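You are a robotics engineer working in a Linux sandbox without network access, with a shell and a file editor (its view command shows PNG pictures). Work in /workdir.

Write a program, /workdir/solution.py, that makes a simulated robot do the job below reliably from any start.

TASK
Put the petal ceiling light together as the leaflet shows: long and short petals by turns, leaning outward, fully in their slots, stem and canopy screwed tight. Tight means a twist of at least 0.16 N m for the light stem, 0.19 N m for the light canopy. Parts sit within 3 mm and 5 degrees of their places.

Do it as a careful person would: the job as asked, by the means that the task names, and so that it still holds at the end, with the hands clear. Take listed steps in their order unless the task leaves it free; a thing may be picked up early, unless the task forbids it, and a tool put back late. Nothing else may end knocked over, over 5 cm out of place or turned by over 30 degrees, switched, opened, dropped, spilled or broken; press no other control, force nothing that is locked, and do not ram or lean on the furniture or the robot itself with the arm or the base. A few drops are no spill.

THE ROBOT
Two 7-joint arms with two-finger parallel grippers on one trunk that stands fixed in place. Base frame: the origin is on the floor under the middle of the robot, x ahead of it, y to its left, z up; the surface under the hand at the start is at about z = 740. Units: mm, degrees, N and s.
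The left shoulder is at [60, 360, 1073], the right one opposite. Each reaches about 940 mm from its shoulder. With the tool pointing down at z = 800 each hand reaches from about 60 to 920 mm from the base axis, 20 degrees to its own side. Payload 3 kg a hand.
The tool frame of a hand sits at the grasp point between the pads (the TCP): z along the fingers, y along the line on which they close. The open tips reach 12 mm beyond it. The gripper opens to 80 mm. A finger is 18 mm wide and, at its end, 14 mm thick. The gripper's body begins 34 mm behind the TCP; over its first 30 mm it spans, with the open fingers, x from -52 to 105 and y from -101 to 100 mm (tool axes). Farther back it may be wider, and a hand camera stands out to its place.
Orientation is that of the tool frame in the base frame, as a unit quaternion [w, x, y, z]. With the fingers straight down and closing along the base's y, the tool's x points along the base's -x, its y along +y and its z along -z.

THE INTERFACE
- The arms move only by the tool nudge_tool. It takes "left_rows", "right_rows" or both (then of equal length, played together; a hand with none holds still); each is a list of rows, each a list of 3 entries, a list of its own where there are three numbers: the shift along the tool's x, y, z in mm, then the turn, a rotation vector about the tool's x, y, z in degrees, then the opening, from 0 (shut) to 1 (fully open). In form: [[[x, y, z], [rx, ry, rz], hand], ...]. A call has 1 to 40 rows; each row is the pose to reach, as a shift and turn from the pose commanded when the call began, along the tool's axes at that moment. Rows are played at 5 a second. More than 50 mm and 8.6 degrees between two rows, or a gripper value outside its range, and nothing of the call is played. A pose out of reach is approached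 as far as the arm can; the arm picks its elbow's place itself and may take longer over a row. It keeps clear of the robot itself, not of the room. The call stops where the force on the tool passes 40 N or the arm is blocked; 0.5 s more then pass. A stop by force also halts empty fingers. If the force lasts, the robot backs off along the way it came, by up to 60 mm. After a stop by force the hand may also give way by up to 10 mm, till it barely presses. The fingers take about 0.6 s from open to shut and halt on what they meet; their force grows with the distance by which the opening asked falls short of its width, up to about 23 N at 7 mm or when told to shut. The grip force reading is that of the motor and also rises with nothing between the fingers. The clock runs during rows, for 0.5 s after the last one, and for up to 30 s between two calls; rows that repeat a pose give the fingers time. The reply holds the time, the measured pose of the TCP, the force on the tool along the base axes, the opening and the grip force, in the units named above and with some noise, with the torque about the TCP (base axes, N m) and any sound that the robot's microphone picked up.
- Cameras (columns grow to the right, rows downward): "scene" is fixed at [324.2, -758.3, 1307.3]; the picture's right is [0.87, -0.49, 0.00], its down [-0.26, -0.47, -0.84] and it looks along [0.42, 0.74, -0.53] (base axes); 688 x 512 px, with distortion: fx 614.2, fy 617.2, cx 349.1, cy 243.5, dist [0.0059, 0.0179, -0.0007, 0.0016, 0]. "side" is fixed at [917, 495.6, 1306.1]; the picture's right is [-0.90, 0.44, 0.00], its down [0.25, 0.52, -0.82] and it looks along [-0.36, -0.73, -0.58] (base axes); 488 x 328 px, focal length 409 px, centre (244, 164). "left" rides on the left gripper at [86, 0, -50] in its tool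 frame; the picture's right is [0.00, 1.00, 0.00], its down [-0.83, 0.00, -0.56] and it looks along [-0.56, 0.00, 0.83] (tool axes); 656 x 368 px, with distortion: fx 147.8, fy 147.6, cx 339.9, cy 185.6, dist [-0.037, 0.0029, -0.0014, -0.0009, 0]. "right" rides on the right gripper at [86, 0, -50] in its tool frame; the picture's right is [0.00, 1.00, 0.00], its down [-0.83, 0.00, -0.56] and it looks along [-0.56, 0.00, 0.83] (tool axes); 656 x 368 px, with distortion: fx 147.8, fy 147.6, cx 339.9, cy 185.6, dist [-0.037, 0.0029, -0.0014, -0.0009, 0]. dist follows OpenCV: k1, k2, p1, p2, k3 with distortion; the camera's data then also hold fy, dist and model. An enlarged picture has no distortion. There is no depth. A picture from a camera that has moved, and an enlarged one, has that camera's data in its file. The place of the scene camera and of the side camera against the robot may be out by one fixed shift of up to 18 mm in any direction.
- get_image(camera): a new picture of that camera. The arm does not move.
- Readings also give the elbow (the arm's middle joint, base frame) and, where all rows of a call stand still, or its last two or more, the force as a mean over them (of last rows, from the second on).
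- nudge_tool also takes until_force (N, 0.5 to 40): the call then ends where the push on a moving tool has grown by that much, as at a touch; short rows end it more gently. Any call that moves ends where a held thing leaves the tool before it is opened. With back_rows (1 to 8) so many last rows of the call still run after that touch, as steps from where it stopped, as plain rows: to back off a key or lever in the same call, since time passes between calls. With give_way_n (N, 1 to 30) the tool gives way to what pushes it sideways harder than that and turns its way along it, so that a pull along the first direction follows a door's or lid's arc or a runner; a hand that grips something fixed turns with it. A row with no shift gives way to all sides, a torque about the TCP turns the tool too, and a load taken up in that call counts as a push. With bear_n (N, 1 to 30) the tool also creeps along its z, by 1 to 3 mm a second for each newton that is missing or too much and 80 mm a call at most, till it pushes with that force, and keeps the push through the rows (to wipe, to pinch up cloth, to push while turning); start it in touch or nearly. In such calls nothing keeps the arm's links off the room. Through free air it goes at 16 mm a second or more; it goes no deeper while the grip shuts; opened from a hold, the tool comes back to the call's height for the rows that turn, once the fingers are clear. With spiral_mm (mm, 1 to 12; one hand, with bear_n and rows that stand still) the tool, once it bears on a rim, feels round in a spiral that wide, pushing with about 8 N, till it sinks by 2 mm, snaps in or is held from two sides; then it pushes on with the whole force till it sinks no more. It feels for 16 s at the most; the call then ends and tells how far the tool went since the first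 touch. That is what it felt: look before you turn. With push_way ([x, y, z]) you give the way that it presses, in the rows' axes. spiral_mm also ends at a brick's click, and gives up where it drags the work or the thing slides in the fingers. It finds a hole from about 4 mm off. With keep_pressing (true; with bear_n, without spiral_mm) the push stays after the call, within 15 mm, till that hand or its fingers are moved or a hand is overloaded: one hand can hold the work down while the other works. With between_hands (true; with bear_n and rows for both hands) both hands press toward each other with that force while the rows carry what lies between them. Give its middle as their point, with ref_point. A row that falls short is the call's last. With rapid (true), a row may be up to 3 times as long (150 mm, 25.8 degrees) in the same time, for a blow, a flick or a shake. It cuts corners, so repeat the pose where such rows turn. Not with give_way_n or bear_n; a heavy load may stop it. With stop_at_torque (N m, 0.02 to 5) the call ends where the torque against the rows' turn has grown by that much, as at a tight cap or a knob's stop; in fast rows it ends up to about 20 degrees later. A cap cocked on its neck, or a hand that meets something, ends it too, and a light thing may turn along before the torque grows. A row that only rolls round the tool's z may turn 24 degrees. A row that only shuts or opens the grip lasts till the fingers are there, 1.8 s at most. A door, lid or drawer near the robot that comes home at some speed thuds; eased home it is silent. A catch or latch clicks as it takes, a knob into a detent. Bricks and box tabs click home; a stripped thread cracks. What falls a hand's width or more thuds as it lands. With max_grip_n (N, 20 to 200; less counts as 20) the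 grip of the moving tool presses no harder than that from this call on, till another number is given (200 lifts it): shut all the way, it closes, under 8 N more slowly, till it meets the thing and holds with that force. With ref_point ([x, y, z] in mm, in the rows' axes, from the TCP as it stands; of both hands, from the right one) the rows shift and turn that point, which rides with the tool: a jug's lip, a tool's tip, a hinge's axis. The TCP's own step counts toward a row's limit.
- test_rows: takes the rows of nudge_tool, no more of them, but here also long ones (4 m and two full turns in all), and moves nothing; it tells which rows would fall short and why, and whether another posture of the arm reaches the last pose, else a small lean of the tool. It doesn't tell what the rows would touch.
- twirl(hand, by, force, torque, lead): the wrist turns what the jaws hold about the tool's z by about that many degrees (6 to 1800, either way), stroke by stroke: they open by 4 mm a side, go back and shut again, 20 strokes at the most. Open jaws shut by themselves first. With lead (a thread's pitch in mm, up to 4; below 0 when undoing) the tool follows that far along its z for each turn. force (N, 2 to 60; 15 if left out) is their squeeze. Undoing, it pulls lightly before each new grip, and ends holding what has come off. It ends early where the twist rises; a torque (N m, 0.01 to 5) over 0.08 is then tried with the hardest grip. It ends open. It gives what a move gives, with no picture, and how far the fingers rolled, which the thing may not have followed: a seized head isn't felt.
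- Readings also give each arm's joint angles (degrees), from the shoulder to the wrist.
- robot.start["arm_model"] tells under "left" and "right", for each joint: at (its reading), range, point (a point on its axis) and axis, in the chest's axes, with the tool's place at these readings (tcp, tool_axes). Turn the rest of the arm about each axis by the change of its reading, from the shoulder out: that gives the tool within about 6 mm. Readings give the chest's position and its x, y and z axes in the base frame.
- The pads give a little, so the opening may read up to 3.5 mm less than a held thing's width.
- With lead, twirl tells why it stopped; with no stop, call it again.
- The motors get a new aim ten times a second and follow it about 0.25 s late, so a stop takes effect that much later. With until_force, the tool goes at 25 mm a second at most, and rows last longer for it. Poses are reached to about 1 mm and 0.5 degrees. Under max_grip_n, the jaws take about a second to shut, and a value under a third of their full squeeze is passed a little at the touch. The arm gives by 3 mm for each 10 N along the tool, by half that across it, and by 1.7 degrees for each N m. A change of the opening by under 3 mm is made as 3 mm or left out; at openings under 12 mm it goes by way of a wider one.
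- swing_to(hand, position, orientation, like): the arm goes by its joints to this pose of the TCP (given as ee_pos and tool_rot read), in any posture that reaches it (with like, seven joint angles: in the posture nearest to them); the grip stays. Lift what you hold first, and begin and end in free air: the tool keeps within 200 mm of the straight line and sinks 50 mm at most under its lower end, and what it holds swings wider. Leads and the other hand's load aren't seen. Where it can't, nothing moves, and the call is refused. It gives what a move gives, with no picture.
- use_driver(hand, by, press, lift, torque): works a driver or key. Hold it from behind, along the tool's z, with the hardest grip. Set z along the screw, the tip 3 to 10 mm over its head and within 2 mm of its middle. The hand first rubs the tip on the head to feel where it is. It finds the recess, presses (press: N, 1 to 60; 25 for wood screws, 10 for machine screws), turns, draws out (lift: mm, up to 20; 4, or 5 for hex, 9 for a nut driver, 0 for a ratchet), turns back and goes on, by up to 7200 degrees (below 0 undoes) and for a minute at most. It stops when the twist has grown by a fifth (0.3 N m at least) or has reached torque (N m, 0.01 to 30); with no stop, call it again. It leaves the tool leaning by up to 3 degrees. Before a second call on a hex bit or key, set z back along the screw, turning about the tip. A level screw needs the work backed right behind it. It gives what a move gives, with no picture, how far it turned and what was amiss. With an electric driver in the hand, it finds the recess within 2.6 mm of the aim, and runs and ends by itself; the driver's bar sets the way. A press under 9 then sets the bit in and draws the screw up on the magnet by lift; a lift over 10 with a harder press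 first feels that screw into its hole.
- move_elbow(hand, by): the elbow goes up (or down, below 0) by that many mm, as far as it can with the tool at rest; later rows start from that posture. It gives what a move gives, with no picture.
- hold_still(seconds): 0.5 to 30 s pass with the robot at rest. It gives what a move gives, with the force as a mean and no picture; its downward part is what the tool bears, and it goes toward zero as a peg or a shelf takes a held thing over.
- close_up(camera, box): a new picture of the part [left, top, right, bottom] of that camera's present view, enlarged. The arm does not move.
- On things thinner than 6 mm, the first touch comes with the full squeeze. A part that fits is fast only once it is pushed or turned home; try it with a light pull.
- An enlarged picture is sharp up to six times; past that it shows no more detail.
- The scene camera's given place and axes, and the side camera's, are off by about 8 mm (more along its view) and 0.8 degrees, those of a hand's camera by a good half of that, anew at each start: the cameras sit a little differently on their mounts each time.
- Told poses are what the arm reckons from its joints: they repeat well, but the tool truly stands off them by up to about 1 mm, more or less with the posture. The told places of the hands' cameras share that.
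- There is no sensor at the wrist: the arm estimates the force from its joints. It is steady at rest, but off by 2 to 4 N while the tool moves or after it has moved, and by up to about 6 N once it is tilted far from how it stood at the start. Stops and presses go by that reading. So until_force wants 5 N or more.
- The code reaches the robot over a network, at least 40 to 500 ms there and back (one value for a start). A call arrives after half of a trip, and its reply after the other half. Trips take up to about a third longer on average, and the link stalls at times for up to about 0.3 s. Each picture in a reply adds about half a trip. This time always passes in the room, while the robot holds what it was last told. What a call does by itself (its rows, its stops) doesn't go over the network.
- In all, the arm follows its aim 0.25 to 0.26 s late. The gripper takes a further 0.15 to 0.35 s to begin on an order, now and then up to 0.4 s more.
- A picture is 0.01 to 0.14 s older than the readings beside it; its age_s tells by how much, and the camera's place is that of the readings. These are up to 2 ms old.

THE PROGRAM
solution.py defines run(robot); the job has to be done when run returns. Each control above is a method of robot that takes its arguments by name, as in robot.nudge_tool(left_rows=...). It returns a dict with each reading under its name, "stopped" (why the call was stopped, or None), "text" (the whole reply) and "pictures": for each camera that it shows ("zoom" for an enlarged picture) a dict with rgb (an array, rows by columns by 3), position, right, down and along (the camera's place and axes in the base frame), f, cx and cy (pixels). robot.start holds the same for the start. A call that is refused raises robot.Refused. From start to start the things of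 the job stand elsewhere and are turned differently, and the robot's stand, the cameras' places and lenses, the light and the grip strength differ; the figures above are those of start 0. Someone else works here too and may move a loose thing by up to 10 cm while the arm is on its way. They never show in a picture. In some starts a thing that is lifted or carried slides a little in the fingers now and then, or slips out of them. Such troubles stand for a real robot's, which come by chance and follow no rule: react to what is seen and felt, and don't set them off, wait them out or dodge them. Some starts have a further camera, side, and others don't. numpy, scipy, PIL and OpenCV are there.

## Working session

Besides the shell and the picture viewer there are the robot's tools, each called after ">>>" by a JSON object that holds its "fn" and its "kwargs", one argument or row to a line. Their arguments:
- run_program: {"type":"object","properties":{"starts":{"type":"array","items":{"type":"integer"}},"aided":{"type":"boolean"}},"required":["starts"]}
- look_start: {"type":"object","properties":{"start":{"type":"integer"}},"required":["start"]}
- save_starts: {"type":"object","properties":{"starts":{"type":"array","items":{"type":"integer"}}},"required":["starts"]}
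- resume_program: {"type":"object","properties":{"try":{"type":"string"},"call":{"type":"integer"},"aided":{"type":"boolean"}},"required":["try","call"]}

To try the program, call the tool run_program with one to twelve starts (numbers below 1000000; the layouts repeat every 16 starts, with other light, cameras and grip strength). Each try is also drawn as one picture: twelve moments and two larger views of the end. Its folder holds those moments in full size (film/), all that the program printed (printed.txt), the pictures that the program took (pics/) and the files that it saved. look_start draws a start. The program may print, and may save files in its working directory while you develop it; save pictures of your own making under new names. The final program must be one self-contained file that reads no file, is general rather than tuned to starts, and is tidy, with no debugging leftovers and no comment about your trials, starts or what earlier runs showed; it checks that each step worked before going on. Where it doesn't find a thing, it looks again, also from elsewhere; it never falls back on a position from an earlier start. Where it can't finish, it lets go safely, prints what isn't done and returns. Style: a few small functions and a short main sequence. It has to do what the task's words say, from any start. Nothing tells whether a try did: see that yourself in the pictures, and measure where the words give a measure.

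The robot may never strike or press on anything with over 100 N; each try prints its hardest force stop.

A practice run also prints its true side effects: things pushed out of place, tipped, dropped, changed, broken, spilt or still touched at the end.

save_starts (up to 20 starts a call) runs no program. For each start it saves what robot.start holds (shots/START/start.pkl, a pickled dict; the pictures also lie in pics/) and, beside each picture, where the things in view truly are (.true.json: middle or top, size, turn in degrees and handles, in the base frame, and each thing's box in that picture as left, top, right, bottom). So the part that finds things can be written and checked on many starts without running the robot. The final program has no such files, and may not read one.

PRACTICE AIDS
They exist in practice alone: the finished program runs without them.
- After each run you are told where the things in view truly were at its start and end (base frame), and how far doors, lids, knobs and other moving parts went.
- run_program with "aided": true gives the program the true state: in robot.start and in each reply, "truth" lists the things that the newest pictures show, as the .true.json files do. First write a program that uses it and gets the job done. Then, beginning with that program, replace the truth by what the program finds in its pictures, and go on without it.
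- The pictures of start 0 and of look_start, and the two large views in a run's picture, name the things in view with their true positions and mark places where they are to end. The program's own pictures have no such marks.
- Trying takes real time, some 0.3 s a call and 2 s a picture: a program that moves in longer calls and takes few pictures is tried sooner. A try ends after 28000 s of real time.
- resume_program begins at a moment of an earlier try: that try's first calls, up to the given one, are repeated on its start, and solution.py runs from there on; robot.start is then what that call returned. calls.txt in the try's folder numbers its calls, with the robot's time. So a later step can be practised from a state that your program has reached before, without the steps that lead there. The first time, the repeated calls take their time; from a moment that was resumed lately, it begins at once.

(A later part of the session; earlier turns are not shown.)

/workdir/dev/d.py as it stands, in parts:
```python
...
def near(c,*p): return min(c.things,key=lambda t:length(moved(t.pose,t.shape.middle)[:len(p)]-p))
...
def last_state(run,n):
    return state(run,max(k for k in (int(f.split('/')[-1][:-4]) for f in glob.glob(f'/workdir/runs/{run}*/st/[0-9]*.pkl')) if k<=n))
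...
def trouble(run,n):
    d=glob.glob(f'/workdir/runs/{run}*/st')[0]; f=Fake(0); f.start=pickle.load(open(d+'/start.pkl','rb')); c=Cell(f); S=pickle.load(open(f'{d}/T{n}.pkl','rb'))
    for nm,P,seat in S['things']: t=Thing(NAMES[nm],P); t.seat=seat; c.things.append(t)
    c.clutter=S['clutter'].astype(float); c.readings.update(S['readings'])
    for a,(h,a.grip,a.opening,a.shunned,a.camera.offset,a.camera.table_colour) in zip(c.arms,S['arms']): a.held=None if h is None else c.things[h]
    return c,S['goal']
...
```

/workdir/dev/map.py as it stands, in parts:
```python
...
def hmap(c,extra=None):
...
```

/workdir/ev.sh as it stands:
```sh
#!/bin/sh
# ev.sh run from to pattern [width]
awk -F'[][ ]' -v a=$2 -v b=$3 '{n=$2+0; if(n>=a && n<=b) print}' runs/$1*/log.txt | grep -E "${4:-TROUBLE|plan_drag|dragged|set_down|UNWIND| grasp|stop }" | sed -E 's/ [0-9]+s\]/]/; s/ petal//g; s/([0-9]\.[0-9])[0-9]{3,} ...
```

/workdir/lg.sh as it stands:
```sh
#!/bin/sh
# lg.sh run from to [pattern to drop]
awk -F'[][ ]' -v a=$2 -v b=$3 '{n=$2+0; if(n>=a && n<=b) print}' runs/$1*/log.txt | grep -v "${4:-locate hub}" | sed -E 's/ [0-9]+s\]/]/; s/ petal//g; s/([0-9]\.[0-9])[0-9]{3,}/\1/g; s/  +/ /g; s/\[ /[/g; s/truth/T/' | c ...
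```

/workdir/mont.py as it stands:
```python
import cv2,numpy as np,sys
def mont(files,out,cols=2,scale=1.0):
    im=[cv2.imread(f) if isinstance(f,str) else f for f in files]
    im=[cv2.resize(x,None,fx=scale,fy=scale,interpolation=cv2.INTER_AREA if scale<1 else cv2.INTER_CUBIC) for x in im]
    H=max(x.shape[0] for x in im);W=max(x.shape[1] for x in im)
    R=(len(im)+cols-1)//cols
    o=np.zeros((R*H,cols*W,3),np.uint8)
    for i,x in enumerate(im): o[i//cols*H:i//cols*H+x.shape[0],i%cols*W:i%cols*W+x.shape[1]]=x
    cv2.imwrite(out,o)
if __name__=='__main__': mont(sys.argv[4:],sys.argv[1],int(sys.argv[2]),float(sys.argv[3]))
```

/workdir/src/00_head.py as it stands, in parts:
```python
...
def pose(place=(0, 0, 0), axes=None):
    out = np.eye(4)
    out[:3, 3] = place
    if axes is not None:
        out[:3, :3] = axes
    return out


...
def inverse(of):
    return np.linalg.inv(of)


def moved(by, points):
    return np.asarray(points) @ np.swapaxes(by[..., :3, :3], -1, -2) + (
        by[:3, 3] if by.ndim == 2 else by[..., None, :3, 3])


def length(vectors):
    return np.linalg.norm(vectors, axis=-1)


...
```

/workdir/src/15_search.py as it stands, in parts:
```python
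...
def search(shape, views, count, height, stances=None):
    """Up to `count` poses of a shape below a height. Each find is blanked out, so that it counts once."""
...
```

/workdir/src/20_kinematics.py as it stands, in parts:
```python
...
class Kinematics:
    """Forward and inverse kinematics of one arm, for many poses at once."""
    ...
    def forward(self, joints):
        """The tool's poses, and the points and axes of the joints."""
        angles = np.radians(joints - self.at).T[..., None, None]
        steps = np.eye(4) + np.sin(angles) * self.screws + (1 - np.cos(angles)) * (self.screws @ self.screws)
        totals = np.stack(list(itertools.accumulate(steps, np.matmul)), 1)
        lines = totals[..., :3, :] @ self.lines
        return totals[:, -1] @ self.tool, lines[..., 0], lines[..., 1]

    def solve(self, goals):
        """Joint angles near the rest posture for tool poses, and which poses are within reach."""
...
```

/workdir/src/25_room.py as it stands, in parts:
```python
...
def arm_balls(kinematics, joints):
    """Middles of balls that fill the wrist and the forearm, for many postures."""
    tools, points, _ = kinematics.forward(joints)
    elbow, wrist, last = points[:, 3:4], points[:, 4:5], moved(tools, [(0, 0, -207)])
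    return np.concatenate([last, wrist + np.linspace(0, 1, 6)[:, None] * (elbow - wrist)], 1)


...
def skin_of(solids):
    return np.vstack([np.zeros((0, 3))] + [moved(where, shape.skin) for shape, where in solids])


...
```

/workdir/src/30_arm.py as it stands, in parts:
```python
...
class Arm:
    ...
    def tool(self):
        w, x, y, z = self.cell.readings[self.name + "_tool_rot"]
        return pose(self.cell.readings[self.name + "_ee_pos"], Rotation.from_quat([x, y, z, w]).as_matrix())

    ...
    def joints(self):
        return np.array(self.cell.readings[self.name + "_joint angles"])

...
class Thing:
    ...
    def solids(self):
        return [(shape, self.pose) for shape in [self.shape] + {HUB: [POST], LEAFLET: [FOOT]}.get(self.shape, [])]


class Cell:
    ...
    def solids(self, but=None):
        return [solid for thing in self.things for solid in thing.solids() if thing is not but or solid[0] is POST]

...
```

```bash
cd /workdir; cat > dev/t20.py <<'E'
import re,glob,collections
rows=[]
for f in sorted(glob.glob('../runs/02[1-7]*/log.txt')):
    L=open(f).read().split('\n'); cur=None; who=''
    for l in L:
        m=re.search(r'chose \w+ (\w+)',l)
        if m: who=m.group(1)
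        m=re.search(r' grasp (F?)w(\d+)/(\d+)@(-?\d+) tilt(\d+) c([\d.]+) ([\d.]+)',l)
        if m: cur=dict(f=f[8:19],n=l.split()[0],who=who,g=m.groups(),res='?'); rows.append(cur); continue
        if cur is None: continue
        if 'plan_drag' in l and 'None' not in l: cur['res']='drag'; cur=None
        elif 'slipped' in l: cur['res']='SLIP'; cur=None
        elif 'TROUBLE' in l: cur['res']='T:'+l.split('TROUBLE')[1][:48]; cur=None
        elif ' held ' in l: cur['res']='ok'; cur=None
b=collections.defaultdict(collections.Counter)
for r in rows:
    if r['who'] in('short','long') and not r['g'][0] and r['res']!='drag':
        c=float(r['g'][5]); kind='tab' if r['g'][1]=='13' else 'flat' if int(r['g'][1])<4 else 'edge'
        b[kind,min(int(c*2)/2,4)][r['res'][:4]]+=1
for k in sorted(b): print(k,dict(b[k]))
for r in rows:
    if r['res'] not in('ok','drag'): print(r['f'],r['n'],r['who'],*r['g'],r['res'])
E
cd dev; python3 t20.py
```

```text
('edge', 0.0) {'ok': 57, 'T: T': 1}
('edge', 0.5) {'ok': 13}
('edge', 1.0) {'ok': 3}
('edge', 1.5) {'ok': 3}
('edge', 2.0) {'ok': 2, 'SLIP': 1}
('edge', 2.5) {'ok': 3, 'SLIP': 1}
('edge', 3.0) {'ok': 3, 'SLIP': 2}
('edge', 3.5) {'SLIP': 1}
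('flat', 0.0) {'ok': 2}
('flat', 0.5) {'ok': 1}
('flat', 1.5) {'ok': 3}
('tab', 0.0) {'ok': 9}
('tab', 0.5) {'ok': 26}
('tab', 1.0) {'ok': 10}
('tab', 1.5) {'ok': 10}
('tab', 2.0) {'ok': 2}
021_start57 [1011 stem  22 36 118 3 1.2 5.3 T: Lost the stem is not in the right hand @ instal
021_start57 [1070 stem  22 36 12 3 1.2 5.3 T: Lost the stem is not in the right hand @ instal
023_start58 [663 long  48 60 69 0 0.3 4.4 T: Trouble nudge_tool was refused: row 1 steps far
027_start65 [297 short  32 44 21 9 3.0 7.7 SLIP
027_start69 [452 short  36 43 29 9 3.7 11.7 SLIP
027_start71 [619 long  48 55 70 11 2.4 7.5 SLIP
027_start71 [739 long  43 55 43 11 2.6 7.8 SLIP
027_start76 [459 short  32 44 21 8 3.0 7.4 SLIP
027_start76 [998 stem  22 36 119 15 1.0 5.6 T: Lost the stem has been moved @ install move_asi
027_start78 [767 canopy  56 70 33 30 1.2 7.7 T: Lost the right arm was stopped: stopped in row 
027_start78 [826 canopy  56 70 33 30 1.2 7.7 T: Lost the right arm was stopped: stopped in row 
027_start78 [884 canopy  56 70 33 30 1.2 7.7 T: Lost the right arm was stopped: stopped in row 
027_start78 [939 canopy  56 70 33 30 1.2 7.7 T: Lost the right arm was stopped: stopped in row 
027_start78 [996 canopy  56 70 33 30 1.2 7.7 T: Lost the right arm was stopped: stopped in row 
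027_start78 [1051 canopy  56 70 33 30 1.2 7.7 T: Lost the right arm was stopped: stopped in row 
```

```bash
cd /workdir; ./ev.sh 027_start76 880 2000 "TROUBLE|plan_drag|dragged|set_down|UNWIND| grasp|stop |chose|closed|stock" 150 | head -50; echo; ./ev.sh 027_start78 740 2000 "TROUBLE|plan_drag|dragged|set_down|UNWIND| grasp|stop |chose|closed|stock" 170
```

```text
[896] chose mount long[619 -128 762] left
[903] grasp w2/20@107 tilt11 c0.9 5.6
[909] closed left 2.7 [-0.5, -0.7, 3.2]
[925] UNWIND right [-127.3 -33.7 104.9 118.8 67.5 100.3 60.3] [-0.4 -18.1 -4.3 123.3 -0.9 74.4 -3.8]
[935] closed right 2.7 [1.4, -1.5, -0.9]
[944] TROUBLE Lost the left arm has no clear way
[961] closed left 2.7 [0.1, 1.2, -1.4]
[994] chose move_aside stem[791 19 816] left
[998] grasp w22/36@119 tilt15 c1.0 5.6
[1001] TROUBLE Lost the stem has been moved
[1041] stock cpu10 hub:1 rack:2 board:1 leaflet:2 ring:1 stem:1 canopy:1 short:5 long:5 clutter 63404
[1041] chose move_aside stem[790 20 816] right
[1049] grasp w22/36@119 tilt30 c1.0 5.9
[1056] closed right 21.8 [0.1, -2.2, 0.4]
[1059] set_down stem[793 18 971]
[1072] chose mount long[548 -287 745] right
[1076] grasp w13/25@-15 tilt1 c1.1 5.2
[1085] closed right 12.2 [0.3, 0.9, -0.5]
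[1097] UNWIND left [156.7 -43.1 -112.8 118.7 10.8 23.4 28. ] [0.3 -18. -4.6 123.2 -1.4 74.6 -4.1]
[1109] closed left 2.7 [1.1, -1.0, -0.8]
[1130] closed right 2.7 [-2.8, -2.2, 1.5]
[1163] chose mount stem[400 -43 808] right
[1167] grasp Fw22/36@119 tilt0 c0.2 0.5
[1176] closed right 21.8 [-0.8, -0.7, 1.3]
[1195] stop twirl [] the twist at the wrist rose to the torque asked for
[1231] chose mount canopy[791 -60 764] right
[1235] TROUBLE Trouble no grasp is free on the canopy
[1235] chose mount canopy[791 -61 766] left
[1244] TROUBLE Trouble no grasp is free on the canopy
[1244] chose mount canopy[789 -60 766] right
[1252] TROUBLE Trouble no grasp is free on the canopy
[1252] chose mount canopy[790 -62 766] left
[1261] TROUBLE Trouble no grasp is free on the canopy
[1261] chose mount canopy[789 -60 765] right
[1270] TROUBLE Trouble no grasp is free on the canopy

[760] chose mount canopy[841 -11 765] right
[767] grasp w56/70@33 tilt30 c1.2 7.7
[773] stop nudge_tool ['right_rows'] row 1 (right hand): the arm was blocked (forearm on something outside); the commanded pose is now t
[773] TROUBLE Lost the right arm was stopped: row 1 (right hand): the arm was blocked (forearm on something outside); the commanded pose is now the measured one
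[812] stock cpu11 hub:1 rack:2 board:1 leaflet:2 ring:1 stem:1 canopy:1 short:5 long:5 clutter 64003
[812] chose mount canopy[840 -11 765] left
[817] TROUBLE Trouble no grasp is free on the canopy
[817] chose mount canopy[841 -9 766] right
[826] grasp w56/70@33 tilt30 c1.2 7.7
[829] stop nudge_tool ['right_rows'] row 1 (right hand): the arm was blocked (forearm on something outside); the commanded pose is now t
[829] TROUBLE Lost the right arm was stopped: row 1 (right hand): the arm was blocked (forearm on something outside); the commanded pose is now the measured one
[858] UNWIND left [-130.2 -38.5 121.3 93. 34.4 68.7 -16.6] [0.1 -18.3 -4.4 123.9 -1.2 73.8 -3.4]
[870] stock cpu11 hub:1 rack:2 board:1 leaflet:2 ring:1 stem:1 canopy:1 short:5 long:5 clutter 62774
[870] chose mount canopy[841 -10 764] left
[875] TROUBLE Trouble no grasp is free on the canopy
[875] chose mount canopy[840 -10 767] right
[884] grasp w56/70@33 tilt30 c1.2 7.7
[886] stop nudge_tool ['right_rows'] row 5 (right hand): the arm was blocked (forearm on something outside); the commanded pose is now t
[886] TROUBLE Lost the right arm was stopped: row 5 (right hand): the arm was blocked (forearm on something outside); the commanded pose is now the measured one
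[925] stock cpu10 hub:1 rack:2 board:1 leaflet:2 ring:1 stem:1 canopy:1 short:5 long:5 clutter 66309
[925] chose mount canopy[840 -11 765] left
[930] TROUBLE Trouble no grasp is free on the canopy
[930] chose mount canopy[840 -10 766] right
[939] grasp w56/70@33 tilt30 c1.2 7.7
[941] stop nudge_tool ['right_rows'] row 5 (right hand): the arm was blocked (forearm on something outside); the commanded pose is now t
[941] TROUBLE Lost the right arm was stopped: row 5 (right hand): the arm was blocked (forearm on something outside); the commanded pose is now the measured one
[964] UNWIND left [-151. 73.1 129.8 149. -47.6 93.9 5.6] [-0.5 -17.8 -3.9 123.2 -1.2 74.6 -3.7]
[982] stock cpu9 hub:1 rack:2 board:1 leaflet:2 ring:1 stem:1 canopy:1 short:5 long:5 clutter 63857
[982] chose mount canopy[840 -11 765] left
[987] TROUBLE Trouble no grasp is free on the canopy
[987] chose mount canopy[840 -9 767] right
[996] grasp w56/70@33 tilt30 c1.2 7.7
[998] stop nudge_tool ['right_rows'] row 5 (right hand): the arm was blocked (forearm on something outside); the commanded pose is now t
[998] TROUBLE Lost the right arm was stopped: row 5 (right hand): the arm was blocked (forearm on something outside); the commanded pose is now the measured one
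[1037] stock cpu10 hub:1 rack:2 board:1 leaflet:2 ring:1 stem:1 canopy:1 short:5 long:5 clutter 62297
[1037] chose mount canopy[841 -10 764] left
[1042] TROUBLE Trouble no grasp is free on the canopy
[1042] chose mount canopy[840 -10 766] right
[1051] grasp w56/70@33 tilt30 c1.2 7.7
[1053] stop nudge_tool ['right_rows'] row 5 (right hand): the arm was blocked (forearm on something outside); the commanded pose is now t
[1053] TROUBLE Lost the right arm was stopped: row 5 (right hand): the arm was blocked (forearm on something outside); the commanded pose is now the measured one
[1082] UNWIND left [-130.7 -48.6 108.8 88.3 46.4 77.1 -26.6] [-0.1 -18.4 -4.4 124. -1.2 73.8 -4. ]
[1094] stock cpu7 hub:1 rack:2 board:1 leaflet:2 ring:1 stem:1 canopy:1 short:5 long:5 clutter 65842
[1094] chose mount canopy[841 -11 764] right
[1102] grasp w56/70@33 tilt30 c1.2 7.7
[1110] closed right 54.6 [2.0, 1.7, 0.7]
[1113] set_down canopy[841 -14 920]
[1122] chose mount canopy[600 -319 758] right
[1126] grasp Fw56/70@29 tilt0 c0.0 0.1
[1132] closed right 55.4 [1.3, 1.2, 0.2]
[1152] stop twirl [] the twist at the wrist rose to the torque asked for
```

```bash
cd /workdir; ls runs/027_start78 runs/027_start78/film | head -40; ./lg.sh 027_start78 755 776 xxx 200; ls runs/027_start78/st | tr '\n' ' '
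```

```text
runs/027_start78:
calls.txt
film
film.png
log.txt
o
pics
printed.txt
solution.py
st

runs/027_start78/film:
00_0s.png
01_46s.png
02_110s.png
03_229s.png
04_398s.png
05_617s.png
06_850s.png
07_1109s.png
08_1419s.png
09_1821s.png
10_2244s.png
11_2722s.png
[755] locate hub [0.5 -0.1 -1. ] yaw18.4 s0.90 ('hub19 ste-47 can90', 0.01, [1.0, 3.1, -1.5])
[758] locate hub [-0.6 -0.7 -1. ] yaw17.4 s0.95 ('hub17 ste-48 can90', -0.04, [3.5, 0.7, -2.4])
[758] hub_follows False [0.2 -1.1 -0. -0. 0. -4. ] [567.9 -2.2 915.2] [0.04, 0.19, -0.04]
[760] done [('ri', 1), ('sh', 5), ('lo', 5), ('st', 1), ('ca', 0)] cpu279
[760] INSTALL canopy
[760] chose mount canopy[841 -11 765] right
[767] locate canopy[839 -12 766] [-1.4 -1.1 1.5 0. -0. 0. ] s0.82 T[0.7 2.1 -0.2]
[767] grasp w56/70@33 tilt30 c1.2 7.7
[773] stop nudge_tool ['right_rows'] stopped in row 1 (right hand): the arm was blocked (forearm on something outside); the commanded pose is now t
[773] TROUBLE Lost the right arm was stopped: stopped in row 1 (right hand): the arm was blocked (forearm on something outside); the commanded pose is now the measured one @ install mount bring pick t
1037.pkl 1042.pkl 1094.pkl 110.pkl 1122.pkl 175.pkl 244.pkl 288.pkl 332.pkl 400.pkl 442.pkl 486.pkl 531.pkl 599.pkl 663.pkl 688.pkl 74.pkl 760.pkl 812.pkl 817.pkl 870.pkl 875.pkl 925.pkl 930.pkl 982.pkl 987.pkl F347.pkl F442.pkl F599.pkl F709.pkl F710.pkl F714.pkl F715.pkl F74.pkl T1042.pkl T1053.pkl T773.pkl T817.pkl T829.pkl T875.pkl T886.pkl T930.pkl T941.pkl T987.pkl T998.pkl start.pkl 
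```

```bash
cd /workdir; python3 mont.py v/a.png 2 0.8 runs/027_start78/film/09_1821s.png runs/027_start78/film/10_2244s.png; cat dev/d.py | head -120
```

```text
import sys,glob,pickle,time; sys.path.insert(0,'/workdir')
for _f in sorted(glob.glob('/workdir/src/*.py')): exec(compile(open(_f).read(),_f,'exec'))
from mont import mont
np.set_printoptions(precision=2,suppress=True,linewidth=160)
def show(view,things,sc=1,crop=None):
    im=cv2.resize(view.rgb[...,::-1],None,fx=sc,fy=sc,interpolation=cv2.INTER_CUBIC)
    for s,w in things:
        for u in view.project(outline(view,s,w)[0]): cv2.circle(im,tuple(((u+.5)*sc*16-8).astype(int)),8 if sc<2 else 12,(255,255,0),-1,cv2.LINE_AA,4)
    return im
def load(s):
    L=pickle.load(open(f'/workdir/data/s{s}.pkl','rb')); tr=L[-1]; cams={h:Camera(h) for h in HANDS}
    t=[t for t in tr if 'hub' in t['name']][0]
    for h in HANDS:
        cams[h].learn_table_colour([View(cams[h],p) for p in L[:-1] if p['cam']==h and p['tag']=='survey'])
        H=calibrate(cams[h],shift(*t['centre'][:2],740)@turn(z=t['yaw']),[View(cams[h],p) for p in L[:-1] if p['cam']==h and p['tag']=='hub'],(7,7,5,4,3,2,1,.6,.6)); load.hub[h]=H; load.hv[h]=[View(cams[h],p) for p in L[:-1] if p['cam']==h and p['tag']=='hub']
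    return [View(cams[p['cam']],p).among(hand_solids(p['tools'][p['cam']],p['gaps'][p['cam']])[:3]) for p in L[:-1] if p['tag']=='survey'],tr,H
load.hub={}; load.hv={}
NAMES={s.name:s for s in(HUB,RACK,BOARD,LEAFLET,CANOPY,RING,STEM,SHORT,LONG)}
class Fake:
    class Refused(Exception): pass
    def __init__(s,lay): s.start=pickle.load(open(f'/workdir/shots/{lay}/start.pkl','rb'))
def setpose(arm,T):
    q=Rotation.from_matrix(T[:3,:3]).as_quat(); r=arm.cell.readings; r[arm.name+'_ee_pos']=T[:3,3]; r[arm.name+'_tool_rot']=[q[3],*q[:3]]; r[arm.name+'_joint angles']=arm.kinematics.solve(T)[0][0]
def fake(lay):
    c=Cell(Fake(lay)); K,c.clutter=pickle.load(open(f'/workdir/data/k{lay+16}.pkl','rb')); c.things=[Thing(NAMES[n],P) for n,P in K]
    for a in c.arms: setpose(a,shift(310,570*a.side,1090)@downward())
    return c
def gdesc(g,P):
    T=P@g.tool; return f"{'F' if g.final else ''}w{g.width:.0f}/{g.opening:.0f}@{g.tool[2,3]:.0f} tilt{np.degrees(np.arccos(-T[2,2])):.0f} c{g.cost:.1f}"
def state(run,n):
    d=glob.glob(f'/workdir/runs/{run}*/st')[0]; f=Fake(0); f.start=pickle.load(open(d+'/start.pkl','rb')); c=Cell(f); S=pickle.load(open(f'{d}/{n}.pkl','rb'))
    for nm,P,seat in S['things']: t=Thing(NAMES[nm],P); t.seat=seat; c.things.append(t)
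    c.clutter=S['clutter'].astype(float)
    for a in c.arms: setpose(a,shift(310,570*a.side,1090)@downward())
    return c
def near(c,*p): return min(c.things,key=lambda t:length(moved(t.pose,t.shape.middle)[:len(p)]-p))
import json
def pic(run,n):
    d=glob.glob(f'/workdir/runs/{run}*')[0]; calls=[int(l.split()[0]) for l in open(d+'/calls.txt') if 'close_up' in l]
    F=sorted(glob.glob(d+'/pics/*_zoom.json'),key=lambda f:int(f.split('/')[-1].split('_')[0])); f=F[calls.index(n)]
    p=json.load(open(f)); p['rgb']=cv2.imread(f[:-4]+'png')[...,::-1].copy(); return p
def last_state(run,n):
    return state(run,max(k for k in (int(f.split('/')[-1][:-4]) for f in glob.glob(f'/workdir/runs/{run}*/st/[0-9]*.pkl')) if k<=n))
def at_pic(run,n,hand):
    c=last_state(run,n); a=c.arms[HANDS.index(hand)]; setpose(a,told_pose(pic(run,n))@inverse(a.mount)); return c,a
def trouble(run,n):
    d=glob.glob(f'/workdir/runs/{run}*/st')[0]; f=Fake(0); f.start=pickle.load(open(d+'/start.pkl','rb')); c=Cell(f); S=pickle.load(open(f'{d}/T{n}.pkl','rb'))
    for nm,P,seat in S['things']: t=Thing(NAMES[nm],P); t.seat=seat; c.things.append(t)
    c.clutter=S['clutter'].astype(float); c.readings.update(S['readings'])
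    for a,(h,a.grip,a.opening,a.shunned,a.camera.offset,a.camera.table_colour) in zip(c.arms,S['arms']): a.held=None if h is None else c.things[h]
    return c,S['goal']
def fitcase(run,n):
    S=pickle.load(open(glob.glob(f'/workdir/runs/{run}*/st/F{n}.pkl')[0],'rb')); N=dict(NAMES,post=POST,**{FOOT.name:FOOT}); V=[]
    for rgb,T,f,c,nn,o,tc in S['views']:
        cam=Camera('x'); cam.offset,cam.table_colour=o,tc; v=View(cam,dict(rgb=rgb,position=T[:3,3],right=T[:3,0],down=T[:3,1],along=T[:3,2],f=f,cx=c[0]+.5,cy=c[1]+.5)); v.nearness=nn.astype(np.float32); V.append(v.among([(N[n],P) for n,P in S['solids']]))
    return N[S['shape']],S['guess'],V,S
def survey_of(run,last):
    """views of the 18 pictures up to a call"""
    d=glob.glob(f'/workdir/runs/{run}*')[0]; calls=[int(l.split()[0]) for l in open(d+'/calls.txt') if 'close_up' in l and int(l.split()[0])<=last][-18:]
    c=last_state(run,last); S=pickle.load(open(sorted(glob.glob(d+'/st/[0-9]*.pkl'))[0],'rb')); V=[]
    for a,(a.camera.offset,a.camera.table_colour) in zip(c.arms,S['cams']): pass
    for k,n in enumerate(calls):
        a=c.arms[k//9]; v=View(a.camera,pic(run,n)); V.append(v.among(hand_solids(v.told@inverse(a.mount),30)[:3]))
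    return c,V
```

View /workdir/v/a.png

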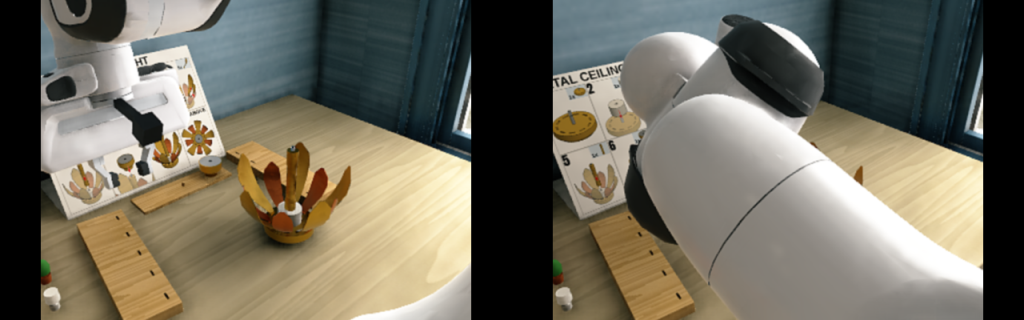

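```bash
cd /workdir/dev; cat > t21.py <<'E'
from d import *
for n in (773,829,886):
    c,g=trouble('027_start78',n); a=c.arms[0]
    print(n,a.joints,a.kinematics.solve(a.tool)[0][0],a.tool[:3,3],a.tool[:3,2],'goal',g[:3,3],c.readings['right_elbow'])
    t,p,_=a.kinematics.forward(a.joints[None]); print(p[0,3:].round())
    B=arm_balls(a.kinematics,a.joints[None])[0]; B2=arm_balls(a.kinematics,a.kinematics.solve(a.tool)[0])[0]
    for th in c.things:
        S=skin_of(th.solids()); d=length(S[:,None]-B).min(0); d2=length(S[:,None]-B2).min(0)
        if d.min()<130: print('  ',th.shape.name,d.round(),d2.round(),S[length(S[:,None]-B).min(1).argmin()].round())
E
python3 t21.py
```

```text
773 [  19.2   59.9   11.4   67.1  -47.7   35.3 -111.5] [  32.     59.13   -7.97   69.17  -24.24   29.55 -121.41] [809.9  -6.3 840.7] [ 0.5  -0.08 -0.86] goal [806.79  -6.39 833.31] [351.0, -241.0, 1161.1]
[[ 351. -241. 1161.]
 [ 664.  -65. 1002.]
 [ 664.  -65. 1002.]
 [ 759.    2.  927.]]
   stem [158. 128. 141. 186. 249. 317. 390.] [158. 113. 125. 173. 238. 309. 382.] [576.  -9. 926.]
   long petal [183. 123. 151. 206. 272. 344. 418.] [182. 116. 149. 207. 275. 348. 422.] [636. -92. 885.]
829 [  20.8   59.5    8.9   67.2  -44.8   34.3 -112.8] [  32.02   58.98   -7.93   69.06  -24.19   29.44 -121.66] [810.7  -4.6 844. ] [ 0.51 -0.08 -0.86] goal [807.15  -6.24 833.29] [348.9, -237.0, 1163.0]
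[[ 349. -236. 1163.]
 [ 663.  -64. 1003.]
 [ 663.  -64. 1003.]
 [ 760.    3.  930.]]
   stem [160. 128. 140. 186. 248. 317. 389.] [160. 115. 126. 174. 239. 309. 383.] [576.  -9. 926.]
   long petal [185. 124. 153. 207. 273. 345. 419.] [185. 119. 151. 208. 276. 348. 423.] [636. -92. 885.]
886 [  22.2   59.     6.2   68.2  -37.6   33.9 -120.1] [  30.71   58.63   -6.3    69.53  -21.84   30.58 -127.22] [807.3  -9.1 839.6] [ 0.47 -0.06 -0.88] goal [806.83  -6.11 833.12] [346.0, -233.2, 1166.0]
[[ 347. -233. 1165.]
 [ 662.  -67. 1001.]
 [ 662.  -67. 1001.]
 [ 760.   -3.  927.]]
   stem [163. 127. 140. 186. 248. 318. 390.] [163. 117. 129. 177. 242. 312. 385.] [576.  -9. 926.]
   long petal [182. 121. 152. 207. 275. 347. 421.] [183. 118. 151. 209. 277. 349. 424.] [636. -92. 885.]
```

```bash
cd /workdir/dev; cat > t21.py <<'E'
from d import *
for n in (773,829,886,941):
    c,g=trouble('027_start78',n); a=c.arms[0]
    t,p,ax=a.kinematics.forward(a.joints[None]); p,ax=p[0],ax[0]
    F=pose(p[5],np.c_[np.cross(ax[5],ax[4]),ax[5],ax[4]])
    for th in c.things:
        S=moved(inverse(F),skin_of(th.solids())); k=length(S-(0,-70,-40)).argmin()
        if length(S[k])<170: print(n,th.shape.name,S[k].round())
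print(c.arms[0].kinematics.axes, c.arms[1].kinematics.axes)
for a in c.arms:
    print(a.kinematics.forward(np.r_[Kinematics.REST,0][None])[2][0].round(2))
E
python3 t21.py
```

```text
773 stem [ 18. 127.   7.]
773 short petal [80. 92. 93.]
773 long petal [  8.  92. 115.]
773 long petal [100.  61.  38.]
829 stem [ 21. 127.   6.]
829 short petal [82. 91. 93.]
829 long petal [ 10.  93. 115.]
829 long petal [103.  59.  39.]
886 stem [ 29. 124.   6.]
886 short petal [84. 84. 95.]
886 long petal [ 12.  93. 115.]
886 long petal [103.  49.  41.]
941 stem [ 37. 120.   4.]
941 short petal [87. 79. 95.]
941 long petal [ 16.  93. 113.]
941 long petal [105.  42.  43.]
[[ 0.    0.    1.  ]
 [-0.09  1.    0.  ]
 [ 0.05  0.    1.  ]
 [-0.18  0.98  0.  ]
 [ 0.78  0.14 -0.6 ]
 [-0.18  0.98 -0.  ]
 [ 0.   -0.   -1.  ]] [[ 0.    0.   -1.  ]
 [ 0.07  1.    0.  ]
 [ 0.03 -0.   -1.  ]
 [ 0.07  1.    0.  ]
 [-0.8   0.06  0.6 ]
 [ 0.07  1.   -0.  ]
 [-0.    0.    1.  ]]
[[ 0.    0.    1.  ]
 [-0.17  0.98 -0.  ]
 [ 0.25  0.05  0.97]
 [-0.26  0.97  0.02]
 [ 0.79  0.22 -0.57]
 [-0.26  0.97  0.02]
 [-0.    0.02 -1.  ]]
[[ 0.    0.   -1.  ]
 [ 0.17  0.98  0.  ]
 [-0.25  0.04 -0.97]
 [ 0.26  0.97 -0.02]
 [-0.79  0.22  0.57]
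 [ 0.26  0.97 -0.02]
 [ 0.    0.02  1.  ]]
```

```bash
cd /workdir; ./ev.sh 027_start69 330 1000 "TROUBLE|plan_drag|dragged|set_down| grasp|stop |closed" 150 | head -44; cat dev/map.py | head -30; cat dev/t18.py
```

```text
[380] plan_drag left short[882 159 749] inf [0.85, 0.0, -0.53] [-24. 0.] open 0.0 at [878.2 192.9 755.9] [0.6 -0. -0.8] swing -0.0
[397] dragged [-15.2 -0. 1.6] [3. -30. 3.] s0.87 T[0.4 -0.6 -0.3]
[404] plan_drag left short[867 158 750] inf [0.72, 0.5, -0.48] [-6.2 23.2] open 0.0 at [863.9 152. 759.2] [0.4 -0. -0.9] swing -0.0
[422] dragged [5.2 19.5 -1.6] [2. 2. 2.] s0.97 T[0.2 0.1 -0.3]
[429] plan_drag left short[872 178 748] inf [0.75, 0.48, -0.46] [-21.2 21.2] open 0.0 at [869.6 171.6 757.5] [0.4 -0. -0.9] swing -0.0
[445] dragged [-12.6 18.1 0.1] [0. -0. 1.] s0.94 T[-0.2 -0.3 -0.3]
[452] grasp w36/43@29 tilt9 c3.7 11.7
[452] plan_drag left short[859 196 748] 11.7 [0.75, 0.48, -0.46] None
[463] TROUBLE Trouble the short slipped from between the fingers
[467] TROUBLE Lost the short is not where it was
[512] plan_drag left short[888 193 748] inf [0.75, -0.48, -0.45] [6. -10.4] open 80.0 at [868.5 195.6 742. ] [-0. -0. -1.] swing 7.0
[528] dragged [0.8 -0.4 -0.2] [-0. -0. 1.] s0.79 T[-0.3 -0.4 0.1]
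[533] plan_drag left short[888 192 748] inf [0.75, -0.48, -0.46] [-5.2 -3. ] open 80.0 at [881.2 160.1 749.8] [0.2 -0.4 -0.9] swing 0.0
[550] dragged [0.2 -0.1 -0.2] [0. -0. -0.] s0.84 T[-0.6 -0.3 -0.2]
[555] plan_drag left short[888 192 748] inf [0.75, -0.48, -0.45] [6. -10.4] open 80.0 at [869.3 194.9 742. ] [-0. -0. -1.] swing 7.0
[570] dragged [0.8 0.1 -0.1] [-0. 0. 1.] s0.81 T[-0.3 -0.3 -0.2]
[575] plan_drag left short[889 192 748] inf [0.75, -0.47, -0.46] [-23.2 6.2] open 80.0 at [882.5 159.8 749.4] [0.3 -0.5 -0.8] swing -0.0
[592] dragged [-3.9 0.8 -1.5] [-4. -28. -0.] s0.95 T[-0.5 0. -0.5]
[596] plan_drag left short[885 193 747] inf [0.87, 0.0, -0.5] [10.4 -6. ] open 80.0 at [861.3 215.4 742. ] [-0.1 -0.1 -1. ] swing -2.0
[599] TROUBLE Lost the short has been moved
[643] plan_drag left short[886 193 746] inf [0.87, 0.0, -0.5] [10.4 -6. ] open 80.0 at [861.6 215.6 742. ] [0. 0.2 -1. ] swing -2.0
[659] dragged [3. -1.4 -0.2] [-0. 0. -3.] s0.95 T[-0.5 -0.6 -0.2]
[664] plan_drag left short[888 191 747] inf [0.86, 0.0, -0.5] [8.5 -8.5] open 80.0 at [865.1 212.4 742. ] [-0. -0. -1.] swing 5.0
[679] dragged [0.9 -0.2 -0.1] [0. -0. -0.] s0.88 T[-0.4 -0.2 -0.6]
[684] plan_drag left short[890 191 746] inf [0.86, 0.0, -0.5] [8.5 -8.5] open 80.0 at [866.2 212.1 742. ] [-0. -0. -1.] swing 5.0
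[698] dragged [0.6 -0.3 0.6] [-0. 0. -0.] s0.86 T[0.9 0.2 -0.8]
[703] plan_drag left short[890 191 746] inf [0.86, 0.0, -0.5] [10.4 6. ] open 80.0 at [865.4 184.5 742. ] [-0. -0. -1.] swing -2.0
[717] dragged [2.1 0.3 -0.2] [-0. -0. 1.] s0.86 T[0.5 -0.1 -0.3]
[722] plan_drag left short[893 191 746] inf [0.86, 0.0, -0.5] [8.5 -8.5] open 80.0 at [869.4 211.9 742. ] [-0. -0. -1.] swing 5.0
[738] dragged [0.8 -0.3 0.2] [0. -0. 0.] s0.88 T[-0.6 -0.6 -0.5]
[743] plan_drag left short[894 191 746] inf [0.86, 0.0, -0.5] [8.5 -8.5] open 80.0 at [870.3 213.8 742. ] [0. 0.2 -1. ] swing 4.0
[759] dragged [1.5 -0.5 -0.2] [0. -0. -1.] s0.99 T[-0. -0.2 -0.3]
[764] plan_drag left short[895 190 746] inf [0.86, 0.0, -0.5] [8.5 8.5] open 80.0 at [870.2 197.9 742. ] [-0. -0. -1.] swing -5.0
[777] dragged [-0.1 0. 0.4] [-0. -0. -0.] s0.87 T[0.2 -0.1 -0.6]
[782] plan_drag left short[895 190 746] inf [0.86, 0.0, -0.5] [8.5 8.5] open 80.0 at [870.3 198.1 742. ] [-0. -0. -1.] swing -5.0
[798] dragged [-0.2 -0.3 0.4] [-0. -0. -0.] s0.85 T[0.2 0. -0.8]
[803] plan_drag left short[895 190 746] inf [0.86, 0.0, -0.5] [8.5 8.5] open 80.0 at [870.3 197.8 742. ] [-0. -0. -1.] swing -4.0
[819] dragged [0. -0.1 0.2] [-0. 0. -0.] s0.87 T[-0. 0.2 -0.6]
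[824] plan_drag left short[895 190 746] inf [0.86, 0.0, -0.5] [8.5 8.5] open 80.0 at [870.5 197.7 742. ] [-0. -0. -1.] swing -4.0
[838] dragged [-0.6 0.1 0.4] [-0. 0. 0.] s0.86 T[0.4 0. -0.8]
[843] plan_drag left short[895 190 747] inf [0.86, 0.0, -0.5] [8.5 8.5] open 80.0 at [870. 198. 742.] [-0. -0. -1.] swing -4.0
[857] dragged [-0.2 -0.1 0.5] [-0. -0. -0.] s0.87 T[0.4 0. -1. ]
[862] plan_drag left short[895 190 747] inf [0.86, 0.0, -0.5] [8.5 8.5] open 80.0 at [870.1 197.7 742. ] [-0. -0. -1.] swing -5.0
[867] TROUBLE Lost the short has been moved
exec(open('/workdir/dev/d.py').read())
def hmap(c,extra=None):
    im=np.full((760,1300,3),255,np.uint8)
    def dots(P,col,r):
        P=P[np.argsort(P[:,2])]
        for x,y,z in P:
            k=1-min(1,(z-740)/150)*.8; u,v=int(700-y),int(1050-x); cv2.rectangle(im,(u-r,v-r),(u+r,v+r),[int(k*q) for q in col],-1)
    dots(c.clutter,(200,200,255),2)
    for t in c.things: dots(skin_of(t.solids()),(255,220,150) if t.shape not in PARTS else (60,255,60),1)
    return im
if __name__=='__main__': mont([cv2.resize(hmap(fake(int(l))),None,fx=.55,fy=.55,interpolation=cv2.INTER_AREA) for l in sys.argv[1:]],'v/map.png',2)
from d import *
from map import hmap
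ims=[]
for run,n,xy in(('023_start53',339,(881,158)),('023_start55',521,(864,274)),('023_start61',579,(861,174))):
    c,_=trouble(run,n); th=near(c,*xy); arm=c.arms[1]; th.tried=[]; arm.shunned=[]
    im=hmap(c); P0=moved(th.pose,th.shape.middle)
    for it in range(4):
        cost,g=best_grasp(c,arm,th); print(run,it,moved(th.pose,th.shape.middle),cost,g and gdesc(g,th.pose))
        if cost<AWKWARD: break
        t=time.time(); p=plan_drag(c,arm,th,cost); print('  t',round(time.time()-t),p and (p.way,p.opening,p.tool[:3,3],p.tool[:3,2],hand_height(p.tool,p.opening).round(1),twist(p.poses[0]@inverse(th.pose))[5].round()))
        if not p: break
        th.pose=p.poses[0]; col=[(0,0,255),(0,160,0),(255,0,255),(0,0,0)][it]
        cv2.polylines(im,[cv2.convexHull(np.int32((700,1050)-moved(th.pose,th.shape.skin)[:,1::-1]))],True,col)
        a=np.int32((700,1050)-p.tool[1::-1,3]); cv2.arrowedLine(im,tuple(a.tolist()),tuple((a-p.way[1::-1]).astype(int).tolist()),col)
    u,v=int(700-P0[1]),int(1050-P0[0]); ims.append(cv2.resize(im[max(0,v-130):v+230,u-170:u+170],(500,530)))
cv2.imwrite('/workdir/v/a.png',np.hstack(ims))
```

```bash
cd /workdir; ls runs/027_start69/o | awk -F_ '$1>=378 && $1<=600' | tr '\n' ' '; cd dev; python3 - <<'E'
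from d import *
from map import hmap
c=last_state('027_start69',512); im=hmap(c); th=near(c,888,193); P0=moved(th.pose,th.shape.middle)
u,v=int(700-P0[1]),int(1050-P0[0]); a=cv2.resize(im[max(0,v-140):v+260,u-250:u+250],(625,500))
b=cv2.imread(glob.glob('/workdir/runs/027_start69/o/0512*')[0]); b=cv2.resize(b,(int(b.shape[1]*400/b.shape[0]),400))
b=np.vstack([b,np.zeros((100,b.shape[1],3),np.uint8)])
cv2.imwrite('/workdir/v/a.png',np.hstack([a,b]))
E
```

```text
0380_sh.jpg 0385_sh.jpg 0397_sh.jpg 0404_sh.jpg 0409_sh.jpg 0422_sh.jpg 0429_sh.jpg 0432_sh.jpg 0445_sh.jpg 0452_sh.jpg 0457_sh.jpg 0467_sh.jpg 0512_sh.jpg 0517_sh.jpg 0528_sh.jpg 0533_sh.jpg 0537_sh.jpg 0550_sh.jpg 0555_sh.jpg 0559_sh.jpg 0570_sh.jpg 0575_sh.jpg 0579_sh.jpg 0592_sh.jpg 0596_sh.jpg 0599_sh.jpg 
```

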